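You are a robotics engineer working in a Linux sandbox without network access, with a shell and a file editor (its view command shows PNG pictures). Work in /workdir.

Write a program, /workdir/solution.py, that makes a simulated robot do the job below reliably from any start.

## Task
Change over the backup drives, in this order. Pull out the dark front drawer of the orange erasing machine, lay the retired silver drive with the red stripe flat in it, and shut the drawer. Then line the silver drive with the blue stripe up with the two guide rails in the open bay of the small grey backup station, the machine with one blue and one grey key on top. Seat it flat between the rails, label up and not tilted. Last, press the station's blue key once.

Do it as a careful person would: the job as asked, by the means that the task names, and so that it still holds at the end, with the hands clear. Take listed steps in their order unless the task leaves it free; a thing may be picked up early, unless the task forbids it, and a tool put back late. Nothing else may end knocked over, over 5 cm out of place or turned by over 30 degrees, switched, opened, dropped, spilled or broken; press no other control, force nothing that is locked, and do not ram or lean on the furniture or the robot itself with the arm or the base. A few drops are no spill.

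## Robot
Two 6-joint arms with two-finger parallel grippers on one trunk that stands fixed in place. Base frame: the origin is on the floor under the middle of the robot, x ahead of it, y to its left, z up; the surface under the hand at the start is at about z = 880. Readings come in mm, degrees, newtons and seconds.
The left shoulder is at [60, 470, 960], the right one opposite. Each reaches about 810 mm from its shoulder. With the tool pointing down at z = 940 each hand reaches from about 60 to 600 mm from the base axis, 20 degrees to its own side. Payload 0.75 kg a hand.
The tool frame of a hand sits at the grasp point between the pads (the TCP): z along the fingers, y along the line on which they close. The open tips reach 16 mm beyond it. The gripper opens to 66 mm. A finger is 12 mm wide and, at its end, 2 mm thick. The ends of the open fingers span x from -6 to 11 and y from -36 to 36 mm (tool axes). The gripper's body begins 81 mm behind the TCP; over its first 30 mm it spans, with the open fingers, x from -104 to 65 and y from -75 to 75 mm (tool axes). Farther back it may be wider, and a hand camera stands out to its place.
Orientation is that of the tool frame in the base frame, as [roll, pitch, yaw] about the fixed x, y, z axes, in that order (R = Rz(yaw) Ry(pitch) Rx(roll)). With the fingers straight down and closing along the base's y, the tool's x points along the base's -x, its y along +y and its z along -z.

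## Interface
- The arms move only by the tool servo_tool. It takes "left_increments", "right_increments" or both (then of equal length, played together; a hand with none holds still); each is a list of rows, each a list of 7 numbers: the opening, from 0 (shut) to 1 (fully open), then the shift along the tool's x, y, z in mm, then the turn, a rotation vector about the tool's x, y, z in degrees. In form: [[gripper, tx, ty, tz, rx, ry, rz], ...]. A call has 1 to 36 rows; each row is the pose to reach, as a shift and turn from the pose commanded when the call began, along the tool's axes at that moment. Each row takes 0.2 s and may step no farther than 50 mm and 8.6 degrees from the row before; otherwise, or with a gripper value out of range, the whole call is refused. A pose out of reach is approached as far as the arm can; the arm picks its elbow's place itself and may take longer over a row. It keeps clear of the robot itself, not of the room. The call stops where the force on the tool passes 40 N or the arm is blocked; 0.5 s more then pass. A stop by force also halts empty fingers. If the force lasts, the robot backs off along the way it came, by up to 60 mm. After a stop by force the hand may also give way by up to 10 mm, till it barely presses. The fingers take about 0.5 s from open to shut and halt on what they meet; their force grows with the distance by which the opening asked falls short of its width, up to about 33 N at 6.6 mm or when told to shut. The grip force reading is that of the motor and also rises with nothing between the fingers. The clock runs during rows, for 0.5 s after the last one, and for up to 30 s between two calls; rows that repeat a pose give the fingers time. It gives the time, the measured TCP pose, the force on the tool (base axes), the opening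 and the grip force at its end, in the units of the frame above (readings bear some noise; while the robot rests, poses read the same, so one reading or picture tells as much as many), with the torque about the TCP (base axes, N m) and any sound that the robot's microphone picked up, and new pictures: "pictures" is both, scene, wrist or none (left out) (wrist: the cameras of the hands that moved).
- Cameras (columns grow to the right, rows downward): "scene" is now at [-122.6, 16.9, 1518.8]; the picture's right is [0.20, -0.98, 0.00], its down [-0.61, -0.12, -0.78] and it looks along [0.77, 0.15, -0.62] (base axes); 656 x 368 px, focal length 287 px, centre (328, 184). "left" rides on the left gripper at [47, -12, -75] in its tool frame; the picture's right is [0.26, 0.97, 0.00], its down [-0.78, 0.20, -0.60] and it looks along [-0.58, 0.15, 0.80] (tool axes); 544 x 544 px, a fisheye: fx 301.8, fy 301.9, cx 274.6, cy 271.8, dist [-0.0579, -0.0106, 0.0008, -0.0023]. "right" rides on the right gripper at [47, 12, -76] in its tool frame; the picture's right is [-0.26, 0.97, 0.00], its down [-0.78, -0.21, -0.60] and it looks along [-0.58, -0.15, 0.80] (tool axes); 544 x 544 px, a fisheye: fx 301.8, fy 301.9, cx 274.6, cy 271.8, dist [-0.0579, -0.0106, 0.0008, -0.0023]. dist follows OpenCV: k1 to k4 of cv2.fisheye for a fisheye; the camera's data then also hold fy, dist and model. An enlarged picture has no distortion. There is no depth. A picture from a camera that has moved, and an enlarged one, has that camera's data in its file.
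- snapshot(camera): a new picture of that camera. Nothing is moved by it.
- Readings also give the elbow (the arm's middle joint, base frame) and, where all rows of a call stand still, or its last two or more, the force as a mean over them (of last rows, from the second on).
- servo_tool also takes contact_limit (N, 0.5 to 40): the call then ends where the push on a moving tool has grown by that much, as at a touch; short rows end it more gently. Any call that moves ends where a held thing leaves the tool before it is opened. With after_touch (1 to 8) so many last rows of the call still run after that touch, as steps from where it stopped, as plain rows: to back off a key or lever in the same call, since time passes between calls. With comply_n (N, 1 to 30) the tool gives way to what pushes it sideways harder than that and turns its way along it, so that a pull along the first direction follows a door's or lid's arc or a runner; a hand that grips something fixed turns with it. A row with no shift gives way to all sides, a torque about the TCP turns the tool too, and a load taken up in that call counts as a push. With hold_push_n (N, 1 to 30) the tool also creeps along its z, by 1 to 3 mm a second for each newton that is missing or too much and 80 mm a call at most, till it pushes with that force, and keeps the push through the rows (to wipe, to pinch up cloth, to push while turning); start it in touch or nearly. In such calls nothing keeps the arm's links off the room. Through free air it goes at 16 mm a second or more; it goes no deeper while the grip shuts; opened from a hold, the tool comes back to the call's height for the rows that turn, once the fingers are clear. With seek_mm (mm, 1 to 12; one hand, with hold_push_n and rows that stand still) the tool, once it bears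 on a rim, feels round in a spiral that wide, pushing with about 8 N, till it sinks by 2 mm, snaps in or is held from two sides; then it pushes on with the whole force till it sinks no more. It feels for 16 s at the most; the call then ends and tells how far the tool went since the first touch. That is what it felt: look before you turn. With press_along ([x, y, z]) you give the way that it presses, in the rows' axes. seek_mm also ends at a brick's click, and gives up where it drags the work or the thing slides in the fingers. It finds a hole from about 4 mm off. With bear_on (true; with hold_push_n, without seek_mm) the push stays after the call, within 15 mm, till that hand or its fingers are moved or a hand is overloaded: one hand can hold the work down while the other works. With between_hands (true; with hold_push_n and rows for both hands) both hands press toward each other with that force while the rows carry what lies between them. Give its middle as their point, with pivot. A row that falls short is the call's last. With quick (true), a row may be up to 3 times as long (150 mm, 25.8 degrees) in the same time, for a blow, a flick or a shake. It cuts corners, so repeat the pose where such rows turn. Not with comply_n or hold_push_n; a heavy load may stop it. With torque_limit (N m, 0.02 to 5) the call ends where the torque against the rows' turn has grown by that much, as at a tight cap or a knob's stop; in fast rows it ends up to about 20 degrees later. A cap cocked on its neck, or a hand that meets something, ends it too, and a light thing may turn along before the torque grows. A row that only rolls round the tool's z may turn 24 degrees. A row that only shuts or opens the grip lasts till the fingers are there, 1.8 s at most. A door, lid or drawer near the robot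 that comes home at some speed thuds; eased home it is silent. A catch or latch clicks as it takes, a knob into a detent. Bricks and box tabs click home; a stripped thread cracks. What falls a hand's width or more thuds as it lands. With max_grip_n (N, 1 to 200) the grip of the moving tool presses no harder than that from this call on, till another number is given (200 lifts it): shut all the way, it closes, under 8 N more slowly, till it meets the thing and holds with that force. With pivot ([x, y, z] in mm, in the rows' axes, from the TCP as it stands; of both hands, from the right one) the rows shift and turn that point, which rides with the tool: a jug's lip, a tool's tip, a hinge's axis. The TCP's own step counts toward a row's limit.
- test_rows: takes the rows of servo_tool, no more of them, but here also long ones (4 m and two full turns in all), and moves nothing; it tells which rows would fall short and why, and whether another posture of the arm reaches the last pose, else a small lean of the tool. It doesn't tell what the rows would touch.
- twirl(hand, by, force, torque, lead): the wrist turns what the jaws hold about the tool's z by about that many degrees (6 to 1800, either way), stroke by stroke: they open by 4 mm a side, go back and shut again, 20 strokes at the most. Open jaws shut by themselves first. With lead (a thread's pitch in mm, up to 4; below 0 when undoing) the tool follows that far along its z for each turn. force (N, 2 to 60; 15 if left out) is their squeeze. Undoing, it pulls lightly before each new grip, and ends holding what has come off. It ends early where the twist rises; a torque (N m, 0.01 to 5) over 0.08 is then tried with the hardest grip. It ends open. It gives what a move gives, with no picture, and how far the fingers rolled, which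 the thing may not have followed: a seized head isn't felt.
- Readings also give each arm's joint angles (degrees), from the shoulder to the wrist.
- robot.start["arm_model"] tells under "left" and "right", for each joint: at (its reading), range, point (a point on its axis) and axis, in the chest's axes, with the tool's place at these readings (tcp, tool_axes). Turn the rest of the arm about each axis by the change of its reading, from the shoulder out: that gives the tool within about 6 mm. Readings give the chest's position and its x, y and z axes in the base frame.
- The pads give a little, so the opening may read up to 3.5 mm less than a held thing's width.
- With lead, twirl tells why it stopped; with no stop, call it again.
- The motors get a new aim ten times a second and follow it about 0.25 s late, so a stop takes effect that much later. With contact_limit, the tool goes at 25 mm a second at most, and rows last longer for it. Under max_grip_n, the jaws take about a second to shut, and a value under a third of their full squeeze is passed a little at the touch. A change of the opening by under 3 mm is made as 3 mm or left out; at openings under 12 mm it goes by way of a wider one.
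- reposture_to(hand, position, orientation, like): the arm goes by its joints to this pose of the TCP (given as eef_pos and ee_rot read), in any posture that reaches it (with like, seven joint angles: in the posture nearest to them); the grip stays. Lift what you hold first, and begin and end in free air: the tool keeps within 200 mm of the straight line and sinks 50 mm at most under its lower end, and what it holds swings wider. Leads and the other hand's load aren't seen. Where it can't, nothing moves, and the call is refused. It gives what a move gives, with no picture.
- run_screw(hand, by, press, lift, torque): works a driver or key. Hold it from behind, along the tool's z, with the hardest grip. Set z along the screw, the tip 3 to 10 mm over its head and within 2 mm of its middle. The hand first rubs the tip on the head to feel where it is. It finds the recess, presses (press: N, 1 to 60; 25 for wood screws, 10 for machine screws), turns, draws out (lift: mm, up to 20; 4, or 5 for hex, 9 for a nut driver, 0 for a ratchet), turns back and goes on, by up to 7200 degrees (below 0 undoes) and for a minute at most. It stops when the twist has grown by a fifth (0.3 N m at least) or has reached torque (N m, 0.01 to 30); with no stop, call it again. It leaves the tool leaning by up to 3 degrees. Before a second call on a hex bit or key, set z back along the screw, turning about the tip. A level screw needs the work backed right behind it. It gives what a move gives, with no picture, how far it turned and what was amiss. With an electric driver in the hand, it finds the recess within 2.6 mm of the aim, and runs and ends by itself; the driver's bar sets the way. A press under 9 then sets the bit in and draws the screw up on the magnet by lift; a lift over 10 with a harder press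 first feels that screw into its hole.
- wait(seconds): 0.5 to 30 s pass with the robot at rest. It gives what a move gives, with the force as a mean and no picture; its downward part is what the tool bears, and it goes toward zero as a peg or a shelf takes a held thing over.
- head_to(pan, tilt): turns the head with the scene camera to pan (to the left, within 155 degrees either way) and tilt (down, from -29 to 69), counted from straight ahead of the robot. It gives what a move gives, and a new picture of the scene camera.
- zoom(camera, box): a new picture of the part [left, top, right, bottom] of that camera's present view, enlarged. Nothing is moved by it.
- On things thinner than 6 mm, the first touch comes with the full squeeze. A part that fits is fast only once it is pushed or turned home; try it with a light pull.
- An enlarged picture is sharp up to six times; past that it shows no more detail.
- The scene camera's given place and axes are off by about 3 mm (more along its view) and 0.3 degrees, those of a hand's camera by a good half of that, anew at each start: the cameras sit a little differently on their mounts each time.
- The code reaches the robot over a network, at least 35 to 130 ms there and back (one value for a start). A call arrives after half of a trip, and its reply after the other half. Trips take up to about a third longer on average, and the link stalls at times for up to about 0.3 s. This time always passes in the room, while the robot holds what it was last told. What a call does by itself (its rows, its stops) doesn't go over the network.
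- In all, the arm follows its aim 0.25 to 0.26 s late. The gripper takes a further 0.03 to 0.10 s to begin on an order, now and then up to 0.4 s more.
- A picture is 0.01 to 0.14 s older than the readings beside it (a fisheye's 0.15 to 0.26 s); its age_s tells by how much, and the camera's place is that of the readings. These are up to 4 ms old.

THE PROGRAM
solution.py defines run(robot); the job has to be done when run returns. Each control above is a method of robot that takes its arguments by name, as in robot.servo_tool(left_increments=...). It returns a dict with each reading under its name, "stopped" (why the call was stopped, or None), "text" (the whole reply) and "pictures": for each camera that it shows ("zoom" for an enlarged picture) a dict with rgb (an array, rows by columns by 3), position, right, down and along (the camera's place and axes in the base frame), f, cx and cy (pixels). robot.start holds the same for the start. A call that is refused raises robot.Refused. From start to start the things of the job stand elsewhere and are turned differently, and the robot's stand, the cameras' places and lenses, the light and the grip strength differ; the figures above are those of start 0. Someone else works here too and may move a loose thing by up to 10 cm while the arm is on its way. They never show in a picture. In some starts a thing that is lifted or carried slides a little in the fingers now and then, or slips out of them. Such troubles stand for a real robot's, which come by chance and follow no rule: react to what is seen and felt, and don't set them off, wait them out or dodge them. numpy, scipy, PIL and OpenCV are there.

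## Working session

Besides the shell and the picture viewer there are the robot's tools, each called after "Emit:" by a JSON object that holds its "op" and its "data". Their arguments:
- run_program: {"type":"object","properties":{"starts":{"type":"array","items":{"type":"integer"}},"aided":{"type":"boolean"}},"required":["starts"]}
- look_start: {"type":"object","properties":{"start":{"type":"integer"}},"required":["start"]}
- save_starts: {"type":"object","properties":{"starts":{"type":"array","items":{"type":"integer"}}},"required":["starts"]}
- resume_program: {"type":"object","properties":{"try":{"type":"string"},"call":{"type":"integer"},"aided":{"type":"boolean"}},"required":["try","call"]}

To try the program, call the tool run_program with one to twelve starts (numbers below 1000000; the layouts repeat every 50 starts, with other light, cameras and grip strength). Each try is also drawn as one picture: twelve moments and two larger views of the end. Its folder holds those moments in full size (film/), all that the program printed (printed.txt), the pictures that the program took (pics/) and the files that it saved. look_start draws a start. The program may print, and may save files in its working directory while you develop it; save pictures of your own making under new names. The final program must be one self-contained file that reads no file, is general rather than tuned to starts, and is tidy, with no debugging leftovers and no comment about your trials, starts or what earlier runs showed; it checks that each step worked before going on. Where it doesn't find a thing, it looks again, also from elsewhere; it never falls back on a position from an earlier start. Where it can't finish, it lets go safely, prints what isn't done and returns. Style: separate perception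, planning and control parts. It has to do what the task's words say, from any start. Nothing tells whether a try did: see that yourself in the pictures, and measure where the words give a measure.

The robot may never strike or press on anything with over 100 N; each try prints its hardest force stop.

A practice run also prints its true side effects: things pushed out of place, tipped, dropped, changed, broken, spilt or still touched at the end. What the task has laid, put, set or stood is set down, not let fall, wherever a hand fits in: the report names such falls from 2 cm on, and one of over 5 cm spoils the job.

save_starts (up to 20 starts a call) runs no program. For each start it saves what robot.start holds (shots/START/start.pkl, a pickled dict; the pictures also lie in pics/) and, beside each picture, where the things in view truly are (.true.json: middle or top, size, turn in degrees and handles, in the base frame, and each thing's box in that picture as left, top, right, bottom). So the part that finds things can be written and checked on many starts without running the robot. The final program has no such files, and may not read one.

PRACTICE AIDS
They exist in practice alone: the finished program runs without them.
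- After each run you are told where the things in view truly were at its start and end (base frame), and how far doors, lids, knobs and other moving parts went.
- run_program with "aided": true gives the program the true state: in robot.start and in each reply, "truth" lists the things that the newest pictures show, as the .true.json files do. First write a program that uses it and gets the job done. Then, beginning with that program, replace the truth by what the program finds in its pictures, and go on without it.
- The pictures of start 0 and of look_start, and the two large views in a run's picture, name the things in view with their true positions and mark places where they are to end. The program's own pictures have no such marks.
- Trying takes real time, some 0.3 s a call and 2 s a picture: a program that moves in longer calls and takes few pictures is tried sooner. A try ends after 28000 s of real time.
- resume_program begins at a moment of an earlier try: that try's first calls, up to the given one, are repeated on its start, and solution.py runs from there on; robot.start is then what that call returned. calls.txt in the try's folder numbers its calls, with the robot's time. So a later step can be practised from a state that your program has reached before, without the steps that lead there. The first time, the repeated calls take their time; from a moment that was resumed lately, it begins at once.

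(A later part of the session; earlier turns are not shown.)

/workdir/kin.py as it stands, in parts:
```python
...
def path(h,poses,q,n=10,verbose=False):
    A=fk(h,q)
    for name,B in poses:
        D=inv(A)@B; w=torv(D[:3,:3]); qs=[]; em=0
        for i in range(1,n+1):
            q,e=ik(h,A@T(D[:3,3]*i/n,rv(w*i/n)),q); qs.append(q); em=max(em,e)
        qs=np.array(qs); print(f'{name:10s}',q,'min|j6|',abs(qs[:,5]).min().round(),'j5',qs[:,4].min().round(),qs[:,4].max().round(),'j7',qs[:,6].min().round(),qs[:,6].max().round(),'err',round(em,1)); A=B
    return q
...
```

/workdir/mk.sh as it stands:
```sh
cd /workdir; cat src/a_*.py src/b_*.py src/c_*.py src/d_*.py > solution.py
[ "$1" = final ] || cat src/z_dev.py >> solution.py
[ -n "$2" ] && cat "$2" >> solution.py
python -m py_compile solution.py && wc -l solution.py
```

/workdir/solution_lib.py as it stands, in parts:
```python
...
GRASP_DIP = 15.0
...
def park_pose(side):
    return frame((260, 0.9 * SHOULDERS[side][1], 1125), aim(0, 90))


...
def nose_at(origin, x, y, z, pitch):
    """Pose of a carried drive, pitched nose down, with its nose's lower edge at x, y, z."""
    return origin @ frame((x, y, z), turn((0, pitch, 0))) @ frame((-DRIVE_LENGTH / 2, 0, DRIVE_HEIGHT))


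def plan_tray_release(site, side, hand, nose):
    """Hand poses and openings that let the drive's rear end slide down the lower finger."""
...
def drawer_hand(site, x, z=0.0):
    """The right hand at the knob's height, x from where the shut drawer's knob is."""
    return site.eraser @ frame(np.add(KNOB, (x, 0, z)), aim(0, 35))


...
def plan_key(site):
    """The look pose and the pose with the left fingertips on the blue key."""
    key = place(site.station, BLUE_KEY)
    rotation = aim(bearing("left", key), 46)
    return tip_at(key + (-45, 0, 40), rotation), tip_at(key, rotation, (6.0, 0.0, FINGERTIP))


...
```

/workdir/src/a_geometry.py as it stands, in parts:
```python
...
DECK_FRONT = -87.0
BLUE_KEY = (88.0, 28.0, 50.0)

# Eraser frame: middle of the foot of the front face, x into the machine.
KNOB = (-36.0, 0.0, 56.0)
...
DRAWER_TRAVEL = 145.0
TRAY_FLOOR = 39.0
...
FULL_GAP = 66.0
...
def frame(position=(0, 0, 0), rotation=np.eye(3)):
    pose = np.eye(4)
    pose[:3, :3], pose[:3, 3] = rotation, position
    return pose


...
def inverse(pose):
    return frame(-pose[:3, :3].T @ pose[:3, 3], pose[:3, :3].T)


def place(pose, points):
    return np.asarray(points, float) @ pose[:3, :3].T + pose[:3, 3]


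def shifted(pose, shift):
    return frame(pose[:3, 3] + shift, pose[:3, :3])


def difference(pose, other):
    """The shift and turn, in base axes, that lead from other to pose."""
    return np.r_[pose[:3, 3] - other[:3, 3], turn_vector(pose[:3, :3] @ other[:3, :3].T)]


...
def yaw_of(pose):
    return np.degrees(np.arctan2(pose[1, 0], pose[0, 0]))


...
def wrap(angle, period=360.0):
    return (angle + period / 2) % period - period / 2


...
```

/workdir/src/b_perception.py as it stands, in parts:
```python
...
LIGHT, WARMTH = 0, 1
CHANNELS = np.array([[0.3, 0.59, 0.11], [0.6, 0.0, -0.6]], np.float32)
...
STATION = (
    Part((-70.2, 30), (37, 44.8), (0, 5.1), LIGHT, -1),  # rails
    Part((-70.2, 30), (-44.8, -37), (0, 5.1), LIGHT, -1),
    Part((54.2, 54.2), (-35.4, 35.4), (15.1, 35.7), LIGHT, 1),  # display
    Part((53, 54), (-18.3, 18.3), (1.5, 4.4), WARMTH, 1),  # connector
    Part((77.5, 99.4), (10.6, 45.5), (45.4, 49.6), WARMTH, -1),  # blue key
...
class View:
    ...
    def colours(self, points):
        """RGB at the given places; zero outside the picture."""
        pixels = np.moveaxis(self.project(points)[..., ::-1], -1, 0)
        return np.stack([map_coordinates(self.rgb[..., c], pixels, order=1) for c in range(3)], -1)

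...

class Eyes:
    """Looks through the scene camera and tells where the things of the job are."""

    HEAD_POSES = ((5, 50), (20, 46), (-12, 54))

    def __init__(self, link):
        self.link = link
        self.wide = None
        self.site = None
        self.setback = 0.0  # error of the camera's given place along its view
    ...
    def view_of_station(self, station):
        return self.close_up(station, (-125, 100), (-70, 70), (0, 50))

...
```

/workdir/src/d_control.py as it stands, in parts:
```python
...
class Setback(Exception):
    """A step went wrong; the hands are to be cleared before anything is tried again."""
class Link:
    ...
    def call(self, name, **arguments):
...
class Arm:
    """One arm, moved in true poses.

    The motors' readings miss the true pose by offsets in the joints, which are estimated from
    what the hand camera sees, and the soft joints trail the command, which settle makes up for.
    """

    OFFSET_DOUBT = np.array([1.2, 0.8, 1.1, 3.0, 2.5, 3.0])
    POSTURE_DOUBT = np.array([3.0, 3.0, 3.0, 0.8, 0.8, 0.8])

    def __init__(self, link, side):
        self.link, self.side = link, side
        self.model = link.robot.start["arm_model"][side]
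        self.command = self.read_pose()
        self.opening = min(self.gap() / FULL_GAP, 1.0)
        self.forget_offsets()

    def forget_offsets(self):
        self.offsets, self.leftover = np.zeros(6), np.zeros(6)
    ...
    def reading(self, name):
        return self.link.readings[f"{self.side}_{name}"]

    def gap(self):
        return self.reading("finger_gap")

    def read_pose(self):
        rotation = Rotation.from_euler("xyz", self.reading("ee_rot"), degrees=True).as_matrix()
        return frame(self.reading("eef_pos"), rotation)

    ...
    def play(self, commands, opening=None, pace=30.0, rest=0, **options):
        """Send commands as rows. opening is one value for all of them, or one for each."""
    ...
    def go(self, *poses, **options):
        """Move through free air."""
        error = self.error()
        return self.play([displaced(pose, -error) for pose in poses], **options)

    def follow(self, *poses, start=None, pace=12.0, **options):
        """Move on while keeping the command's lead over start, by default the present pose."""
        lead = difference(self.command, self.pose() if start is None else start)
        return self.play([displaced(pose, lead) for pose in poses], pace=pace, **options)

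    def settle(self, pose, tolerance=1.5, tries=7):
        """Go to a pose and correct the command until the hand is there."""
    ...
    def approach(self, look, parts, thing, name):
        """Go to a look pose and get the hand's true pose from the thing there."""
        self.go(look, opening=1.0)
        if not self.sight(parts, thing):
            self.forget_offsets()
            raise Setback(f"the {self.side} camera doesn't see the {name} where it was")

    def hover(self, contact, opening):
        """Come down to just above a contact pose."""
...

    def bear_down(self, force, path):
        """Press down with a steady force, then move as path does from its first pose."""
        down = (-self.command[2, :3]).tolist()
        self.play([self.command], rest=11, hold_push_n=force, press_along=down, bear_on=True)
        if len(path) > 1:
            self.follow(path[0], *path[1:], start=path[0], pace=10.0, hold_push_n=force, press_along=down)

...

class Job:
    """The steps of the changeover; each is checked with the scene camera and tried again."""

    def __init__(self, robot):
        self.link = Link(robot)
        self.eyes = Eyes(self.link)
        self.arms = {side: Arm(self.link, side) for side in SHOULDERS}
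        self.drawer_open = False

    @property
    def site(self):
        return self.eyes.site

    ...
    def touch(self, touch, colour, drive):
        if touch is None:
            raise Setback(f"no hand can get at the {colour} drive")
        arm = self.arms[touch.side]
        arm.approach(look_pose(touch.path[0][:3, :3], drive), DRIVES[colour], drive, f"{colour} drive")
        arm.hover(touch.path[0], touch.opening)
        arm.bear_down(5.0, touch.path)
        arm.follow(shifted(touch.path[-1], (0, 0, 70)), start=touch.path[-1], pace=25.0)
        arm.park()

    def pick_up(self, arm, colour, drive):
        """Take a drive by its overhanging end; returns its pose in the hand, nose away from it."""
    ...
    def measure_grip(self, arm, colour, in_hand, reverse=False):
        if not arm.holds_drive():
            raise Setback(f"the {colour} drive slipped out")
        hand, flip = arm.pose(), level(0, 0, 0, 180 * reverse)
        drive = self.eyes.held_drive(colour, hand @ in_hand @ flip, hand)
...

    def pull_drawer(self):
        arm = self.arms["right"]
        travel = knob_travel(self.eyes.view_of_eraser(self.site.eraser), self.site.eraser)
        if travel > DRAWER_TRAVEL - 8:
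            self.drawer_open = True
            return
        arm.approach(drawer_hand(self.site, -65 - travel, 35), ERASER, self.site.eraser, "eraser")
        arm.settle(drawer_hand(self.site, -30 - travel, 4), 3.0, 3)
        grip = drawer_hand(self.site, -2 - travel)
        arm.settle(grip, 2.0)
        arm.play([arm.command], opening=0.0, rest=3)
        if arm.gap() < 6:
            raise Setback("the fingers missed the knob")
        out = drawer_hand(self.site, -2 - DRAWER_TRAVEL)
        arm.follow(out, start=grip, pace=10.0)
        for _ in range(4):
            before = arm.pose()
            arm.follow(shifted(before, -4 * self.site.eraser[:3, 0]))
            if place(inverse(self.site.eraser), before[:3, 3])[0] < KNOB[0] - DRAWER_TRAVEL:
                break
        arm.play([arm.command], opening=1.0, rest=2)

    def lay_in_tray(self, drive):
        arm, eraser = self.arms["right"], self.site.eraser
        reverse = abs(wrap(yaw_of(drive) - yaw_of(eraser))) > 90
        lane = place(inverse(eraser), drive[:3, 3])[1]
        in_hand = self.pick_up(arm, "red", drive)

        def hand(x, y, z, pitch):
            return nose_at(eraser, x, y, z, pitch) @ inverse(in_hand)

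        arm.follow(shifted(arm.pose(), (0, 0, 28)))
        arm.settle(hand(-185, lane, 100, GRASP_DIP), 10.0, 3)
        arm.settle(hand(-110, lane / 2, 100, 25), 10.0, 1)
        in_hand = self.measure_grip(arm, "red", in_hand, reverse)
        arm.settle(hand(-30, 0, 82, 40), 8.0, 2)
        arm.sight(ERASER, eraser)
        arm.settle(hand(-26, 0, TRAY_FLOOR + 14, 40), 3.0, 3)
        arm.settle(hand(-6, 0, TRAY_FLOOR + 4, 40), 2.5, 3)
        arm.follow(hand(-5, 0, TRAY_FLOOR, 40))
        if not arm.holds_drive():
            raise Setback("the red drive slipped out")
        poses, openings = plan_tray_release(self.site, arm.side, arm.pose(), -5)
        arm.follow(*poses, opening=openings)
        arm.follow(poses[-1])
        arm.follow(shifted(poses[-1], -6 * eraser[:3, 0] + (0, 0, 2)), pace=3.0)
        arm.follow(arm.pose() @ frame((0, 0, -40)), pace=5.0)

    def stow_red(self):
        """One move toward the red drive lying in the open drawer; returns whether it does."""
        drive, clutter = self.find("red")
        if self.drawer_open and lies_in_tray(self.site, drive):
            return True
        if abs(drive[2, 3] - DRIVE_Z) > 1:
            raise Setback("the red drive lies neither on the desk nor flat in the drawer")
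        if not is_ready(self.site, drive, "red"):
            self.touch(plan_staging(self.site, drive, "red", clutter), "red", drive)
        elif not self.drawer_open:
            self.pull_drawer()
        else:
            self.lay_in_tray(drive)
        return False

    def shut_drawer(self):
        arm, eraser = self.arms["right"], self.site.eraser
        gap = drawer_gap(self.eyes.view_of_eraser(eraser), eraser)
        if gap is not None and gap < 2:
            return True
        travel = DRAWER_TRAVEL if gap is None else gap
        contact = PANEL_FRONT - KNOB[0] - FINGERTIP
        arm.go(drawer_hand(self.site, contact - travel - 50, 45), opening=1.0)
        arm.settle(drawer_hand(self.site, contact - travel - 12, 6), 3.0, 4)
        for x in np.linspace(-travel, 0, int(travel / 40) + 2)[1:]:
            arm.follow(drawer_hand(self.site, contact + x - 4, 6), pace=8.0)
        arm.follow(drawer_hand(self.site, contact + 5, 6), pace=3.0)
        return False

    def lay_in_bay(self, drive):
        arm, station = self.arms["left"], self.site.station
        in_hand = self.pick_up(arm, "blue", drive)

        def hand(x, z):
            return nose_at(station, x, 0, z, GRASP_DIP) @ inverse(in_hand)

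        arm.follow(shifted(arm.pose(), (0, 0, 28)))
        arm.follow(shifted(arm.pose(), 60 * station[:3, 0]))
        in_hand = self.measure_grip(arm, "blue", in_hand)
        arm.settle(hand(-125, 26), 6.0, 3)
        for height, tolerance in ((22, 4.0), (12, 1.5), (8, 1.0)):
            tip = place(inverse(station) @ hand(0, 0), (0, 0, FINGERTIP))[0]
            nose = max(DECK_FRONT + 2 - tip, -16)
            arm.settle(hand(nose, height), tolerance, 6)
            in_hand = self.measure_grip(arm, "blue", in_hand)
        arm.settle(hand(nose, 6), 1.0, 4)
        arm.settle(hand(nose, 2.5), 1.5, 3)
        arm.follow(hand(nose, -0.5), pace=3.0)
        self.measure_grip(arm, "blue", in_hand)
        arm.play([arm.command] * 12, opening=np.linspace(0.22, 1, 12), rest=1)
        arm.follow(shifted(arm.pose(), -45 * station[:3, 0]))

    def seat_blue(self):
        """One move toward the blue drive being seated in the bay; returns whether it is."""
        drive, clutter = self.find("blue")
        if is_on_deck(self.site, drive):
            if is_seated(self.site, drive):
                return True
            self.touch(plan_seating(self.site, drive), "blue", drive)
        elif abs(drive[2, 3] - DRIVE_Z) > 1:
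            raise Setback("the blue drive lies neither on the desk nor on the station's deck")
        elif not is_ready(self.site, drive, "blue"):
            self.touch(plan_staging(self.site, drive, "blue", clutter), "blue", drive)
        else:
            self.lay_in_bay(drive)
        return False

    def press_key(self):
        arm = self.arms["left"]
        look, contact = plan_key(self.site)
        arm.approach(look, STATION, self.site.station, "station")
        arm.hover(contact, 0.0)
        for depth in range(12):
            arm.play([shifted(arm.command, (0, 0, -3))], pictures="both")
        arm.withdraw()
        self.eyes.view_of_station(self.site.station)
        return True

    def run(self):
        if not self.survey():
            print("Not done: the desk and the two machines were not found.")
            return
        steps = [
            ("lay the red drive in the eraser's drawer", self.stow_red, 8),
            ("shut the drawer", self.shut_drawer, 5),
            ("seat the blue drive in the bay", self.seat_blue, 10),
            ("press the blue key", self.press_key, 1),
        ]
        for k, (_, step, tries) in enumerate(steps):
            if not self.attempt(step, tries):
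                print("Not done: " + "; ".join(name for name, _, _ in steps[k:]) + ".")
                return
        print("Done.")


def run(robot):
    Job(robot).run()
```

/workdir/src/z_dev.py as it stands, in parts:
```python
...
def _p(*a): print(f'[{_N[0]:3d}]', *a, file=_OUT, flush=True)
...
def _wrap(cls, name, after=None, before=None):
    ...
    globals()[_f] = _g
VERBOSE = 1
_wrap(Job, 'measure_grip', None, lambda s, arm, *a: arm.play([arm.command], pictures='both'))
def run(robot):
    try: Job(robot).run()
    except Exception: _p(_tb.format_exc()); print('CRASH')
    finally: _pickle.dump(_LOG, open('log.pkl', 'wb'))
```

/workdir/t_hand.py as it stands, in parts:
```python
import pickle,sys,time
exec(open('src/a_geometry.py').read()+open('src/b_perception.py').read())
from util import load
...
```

View /tmp/m.png

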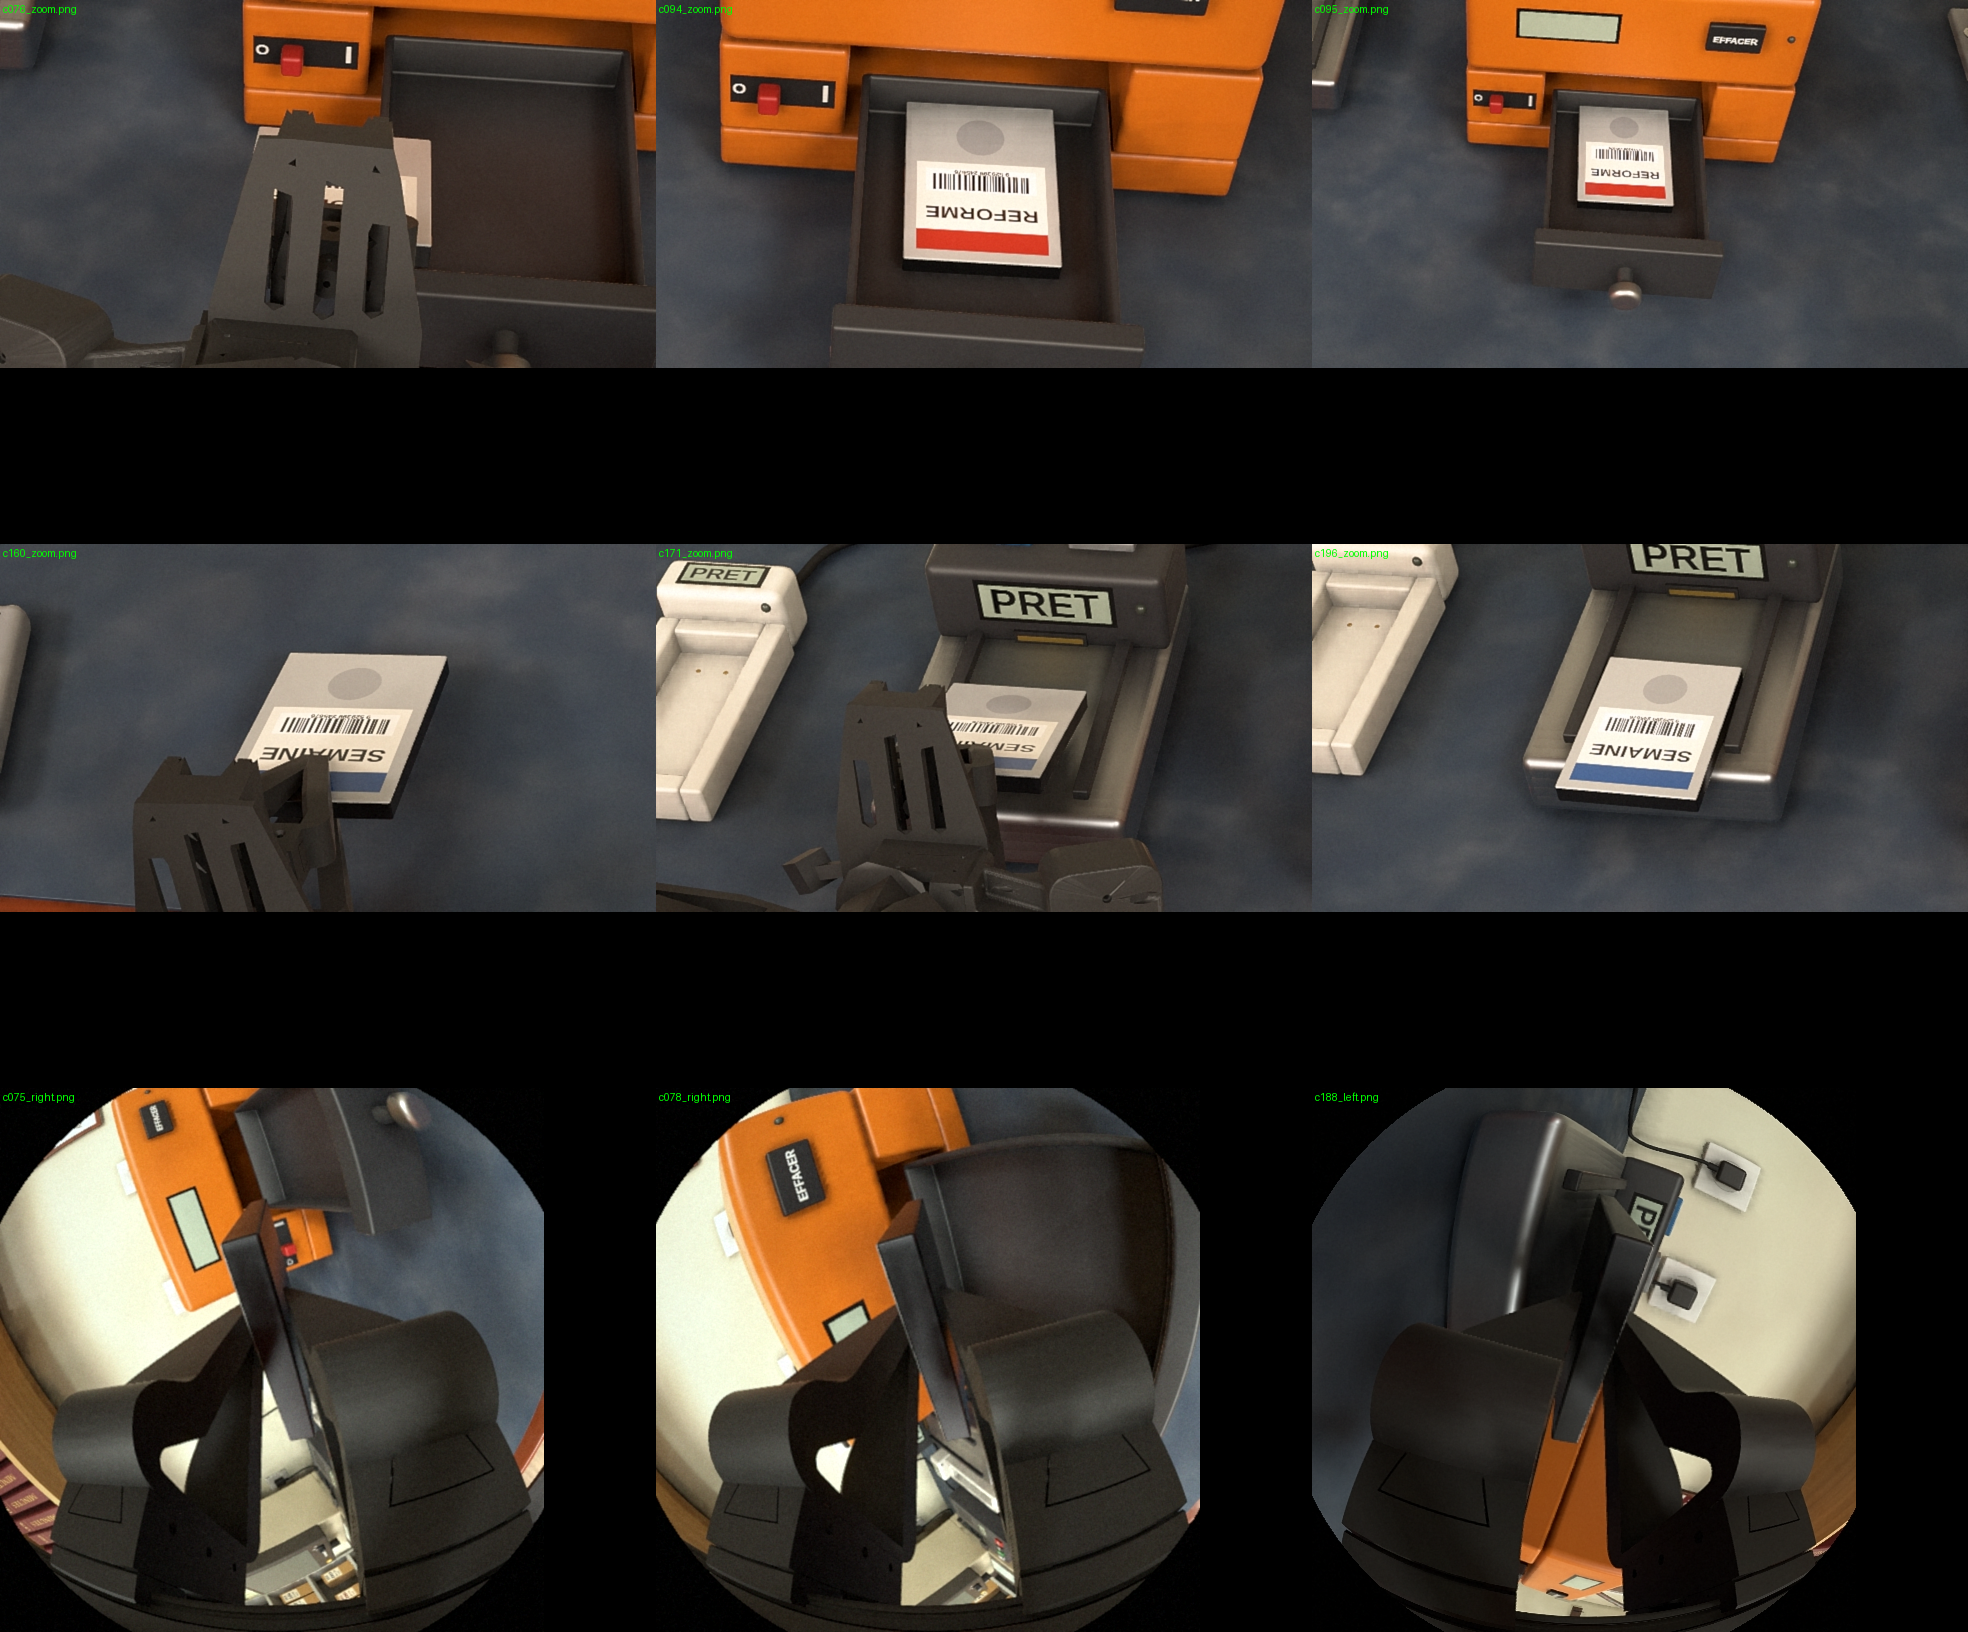

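```bash
cd /workdir && python - <<'E'
p='src/a_geometry.py'; s=open(p).read()
s=s.replace('''BLUE_KEY = (88.0, 28.0, 50.0)
''','''BLUE_KEY = (88.0, 28.0, 50.0)
BUSY_LAMP = (54.0, -52.5, 25.0)
''')
open(p,'w').write(s)

p='src/b_perception.py'; s=open(p).read()
s=s.replace('''class Eyes:
''','''def display_pattern(view, station):
    """What the station's display shows, as a unit vector for comparing."""
    points = [(54.2, y, z) for y in range(-32, 33) for z in range(17, 35)]
    light = view.colours(place(station, points)) @ CHANNELS[LIGHT]
    return (light - light.mean()) / np.linalg.norm(light - light.mean())


def lamp_is_lit(view, station):
    points = [np.add(BUSY_LAMP, (0, y, z)) for y, z in product(range(-5, 6), repeat=2)]
    return np.sum(view.colours(place(station, points)).max(-1) > 225) > 15


class Eyes:
''')
open(p,'w').write(s)

p='src/d_control.py'; s=open(p).read()
old=s[s.index("    def bear_down(self"):s.index("class Job")]
new='''    def slide(self, path, force):
        """Press down with a steady force, move as path does from its first pose, and lift off."""
        push = {"hold_push_n": force, "press_along": (-self.command[2, :3]).tolist()}
        self.play([self.command], rest=11, bear_on=True, **push)
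        self.follow(*path, start=path[0], pace=10.0, **push)
        self.command = shifted(self.command, (0, 0, self.read_pose()[2, 3] - self.command[2, 3] - force))
        self.follow(shifted(self.pose(), (0, 0, 75)), pace=25.0)

    def creep(self, step, count=20):
        """Move the command on step by step, yielding each reply, while the push stays moderate."""
        for _ in range(count):
            if -np.dot(self.reading("wrist_force"), step) > self.PUSH_LIMIT * np.linalg.norm(step):
                return
            yield self.play([shifted(self.command, step)], pace=1.5)

    def push_home(self, stop, direction):
        """Ease on along direction until the hand stands still near the pose stop."""
        places = []
        for _ in self.creep(3 * direction):
            places.append(difference(self.pose(), stop)[:3] @ direction)
            if len(places) > 2 and places[-1] > -6 and places[-1] - places[-3] < 2.5:
                return

    def holds_drive(self):
        return self.opening == 0 and 4 < self.gap() < 14

    def open_slowly(self):
        self.play([self.command] * 12, opening=np.linspace(self.gap() / FULL_GAP + 0.08, 1, 12), rest=1)

    def park(self):
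        """Go to the park pose, and make it the command again after whatever stop there was."""
        pose = park_pose(self.side)
        self.play([pose], opening=1.0, pace=40.0)
        rotation = Rotation.from_matrix(pose[:3, :3]).as_euler("xyz", degrees=True)
        self.link.call("reposture_to", hand=self.side, position=pose[:3, 3].tolist(),
                       orientation=rotation.tolist(), like=list(self.reading("joint angles")))

    def withdraw(self):
        """Let go, back out along the fingers, rise, and park."""
        if self.opening == 0 and self.gap() > 4:
            self.play([self.command], opening=1.0, rest=2)
        out = self.pose() @ frame((0, 0, -45))
        self.go(shifted(out, (0, 0, 12)), shifted(out, (0, 0, 70)), pace=20.0)
        self.park()


'''
s=s.replace(old,new)
s=s.replace('''    POSTURE_DOUBT = np.array([3.0, 3.0, 3.0, 0.8, 0.8, 0.8])
''','''    POSTURE_DOUBT = np.array([3.0, 3.0, 3.0, 0.8, 0.8, 0.8])
    PUSH_LIMIT = 34.0
''')
s=s.replace('''        arm.bear_down(5.0, touch.path)
        arm.follow(shifted(touch.path[-1], (0, 0, 70)), start=touch.path[-1], pace=25.0)
''','''        arm.slide(touch.path, 5.0)
''')
old=s[s.index("        out = drawer_hand(self.site, -2 - DRAWER_TRAVEL)"):s.index("    def stow_red")]
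new='''        arm.follow(drawer_hand(self.site, 2 - DRAWER_TRAVEL), start=grip, pace=10.0)
        arm.push_home(drawer_hand(self.site, -2 - DRAWER_TRAVEL), -self.site.eraser[:3, 0])

    def carry(self, arm, colour, drive, lay):
        """Pick a drive up and lay it; if that fails with the drive in hand, put it back."""
        in_hand = self.pick_up(arm, colour, drive)
        source = arm.pose()
        try:
            arm.follow(shifted(source, (0, 0, 32)))
            arm.follow(shifted(source, 65 * self.site.desk[:3, 0] + (0, 0, 24)))
            reverse = abs(wrap(yaw_of(drive) - yaw_of(self.site.desk))) > 90
            lay(arm, self.measure_grip(arm, colour, in_hand, reverse))
        except Setback:
            if arm.holds_drive():
                clear = shifted(arm.pose() @ frame((0, 0, -20)), (0, 0, 60))
                arm.go(clear, frame((*source[:2, 3], clear[2, 3]), source[:3, :3]), pace=20.0)
                arm.settle(shifted(source, (0, 0, 20)), 4.0)
                arm.settle(source, 3.0, 3)
                arm.open_slowly()
            raise

    def lay_in_tray(self, arm, in_hand):
        eraser = self.site.eraser
        lane = place(inverse(eraser) @ arm.pose() @ in_hand, (0, 0, 0))[1]

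        def hand(x, y, z, pitch):
            return nose_at(eraser, x, y, z, pitch) @ inverse(in_hand)

        arm.settle(hand(-115, lane, 88, GRASP_DIP), 10.0, 3)
        arm.follow(hand(-70, lane / 2, 84, 26), hand(-34, 0, 76, 40))
        arm.settle(hand(-30, 0, TRAY_FLOOR + 14, 40), 3.0, 4)
        arm.settle(hand(-10, 0, TRAY_FLOOR + 4, 40), 2.5, 3)
        arm.follow(hand(-8, 0, TRAY_FLOOR, 40))
        if not arm.holds_drive():
            raise Setback("the red drive slipped out")
        poses, openings = plan_tray_release(self.site, arm.side, arm.pose(), -6)
        arm.follow(*poses, opening=openings)
        arm.follow(poses[-1])
        arm.follow(shifted(poses[-1], -6 * eraser[:3, 0] + (0, 0, 2)), pace=3.0)
        arm.follow(arm.pose() @ frame((0, 0, -40)), pace=5.0)

'''
s=s.replace(old,new)
s=s.replace("self.lay_in_tray(drive)",'self.carry(self.arms["right"], "red", drive, self.lay_in_tray)')
s=s.replace("self.lay_in_bay(drive)",'self.carry(self.arms["left"], "blue", drive, self.lay_in_bay)')
s=s.replace('''        for x in np.linspace(-travel, 0, int(travel / 40) + 2)[1:]:
            arm.follow(drawer_hand(self.site, contact + x - 4, 6), pace=8.0)
        arm.follow(drawer_hand(self.site, contact + 5, 6), pace=3.0)
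''','''        for x in np.linspace(-travel, 0, int(travel / 40) + 2)[1:]:
            arm.follow(drawer_hand(self.site, contact + x - 12, 6), pace=8.0)
        arm.push_home(drawer_hand(self.site, contact, 6), eraser[:3, 0])
''')
s=s.replace('''    def lay_in_bay(self, drive):
        arm, station = self.arms["left"], self.site.station
        in_hand = self.pick_up(arm, "blue", drive)
''','''    def lay_in_bay(self, arm, in_hand):
        station = self.site.station
''')
s=s.replace('''        arm.follow(shifted(arm.pose(), (0, 0, 28)))
        arm.follow(shifted(arm.pose(), 60 * station[:3, 0]))
        in_hand = self.measure_grip(arm, "blue", in_hand)
''','')
s=s.replace('''        self.measure_grip(arm, "blue", in_hand)
        arm.play([arm.command] * 12, opening=np.linspace(0.22, 1, 12), rest=1)
''','''        arm.open_slowly()
''')
old=s[s.index("    def press_key"):s.index("    def run(self)")]
new='''    def press_key(self):
        """Press the blue key, unless it has clicked or the station has started already."""
        arm, station = self.arms["left"], self.site.station
        view = self.eyes.view_of_station(station)
        if self.idle_display is None:
            self.idle_display = display_pattern(view, station)
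        elif lamp_is_lit(view, station) or display_pattern(view, station) @ self.idle_display < 0.6:
            return True
        if self.key_clicked:
            raise Setback("the blue key has clicked, but the station shows no sign of it")
        look, contact = plan_key(self.site)
        arm.approach(look, STATION, station, "station")
        arm.hover(contact, 0.0)
        self.key_clicked = any("click" in str(reply.get("heard")) for reply in arm.creep((0, 0, -3), 25))
        if self.key_clicked:
            arm.play([shifted(arm.command, (0, 0, -4))])
        arm.go(shifted(contact, (0, 0, 55)), pace=15.0)
        return False

'''
s=s.replace(old,new)
s=s.replace('''        self.drawer_open = False

''','''        self.drawer_open = False
        self.key_clicked = False
        self.idle_display = None

''',1)
s=s.replace('self.press_key, 1)','self.press_key, 4)').replace('self.stow_red, 8','self.stow_red, 14').replace('self.seat_blue, 10','self.seat_blue, 16')
open(p,'w').write(s)
p='src/z_dev.py'; s=open(p).read()
s=s.replace("\n_wrap(Job, 'measure_grip', None, lambda s, arm, *a: arm.play([arm.command], pictures='both'))","")
s=s.replace("VERBOSE = 1","""VERBOSE = 1
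_wrap(Arm, 'push_home', lambda s, r, stop, d: _p('home', difference(s.pose(), stop), 'F', s.reading('wrist_force')))
_lit = lamp_is_lit
def lamp_is_lit(v, st):
    r = _lit(v, st); _p('lamp', r, 'display %.2f' % (display_pattern(v, st) @ _JOB[0].idle_display)); return r
_JOB = []""").replace("try: Job(robot).run()","try: _JOB.append(Job(robot)); _JOB[0].run()")
open(p,'w').write(s)
E
sh mk.sh; cat > sm.sh <<'E'
#!/bin/sh
# short summary of dev logs
for d in "$@"; do for r in runs/${d}*; do echo "#### $r"; grep -v -e settle -e hover -e 'held ' $r/dev.txt | grep -v 'sight .* True' | cut -c1-${W:-130}; done; done
E
```

```text
1235 solution.py
```

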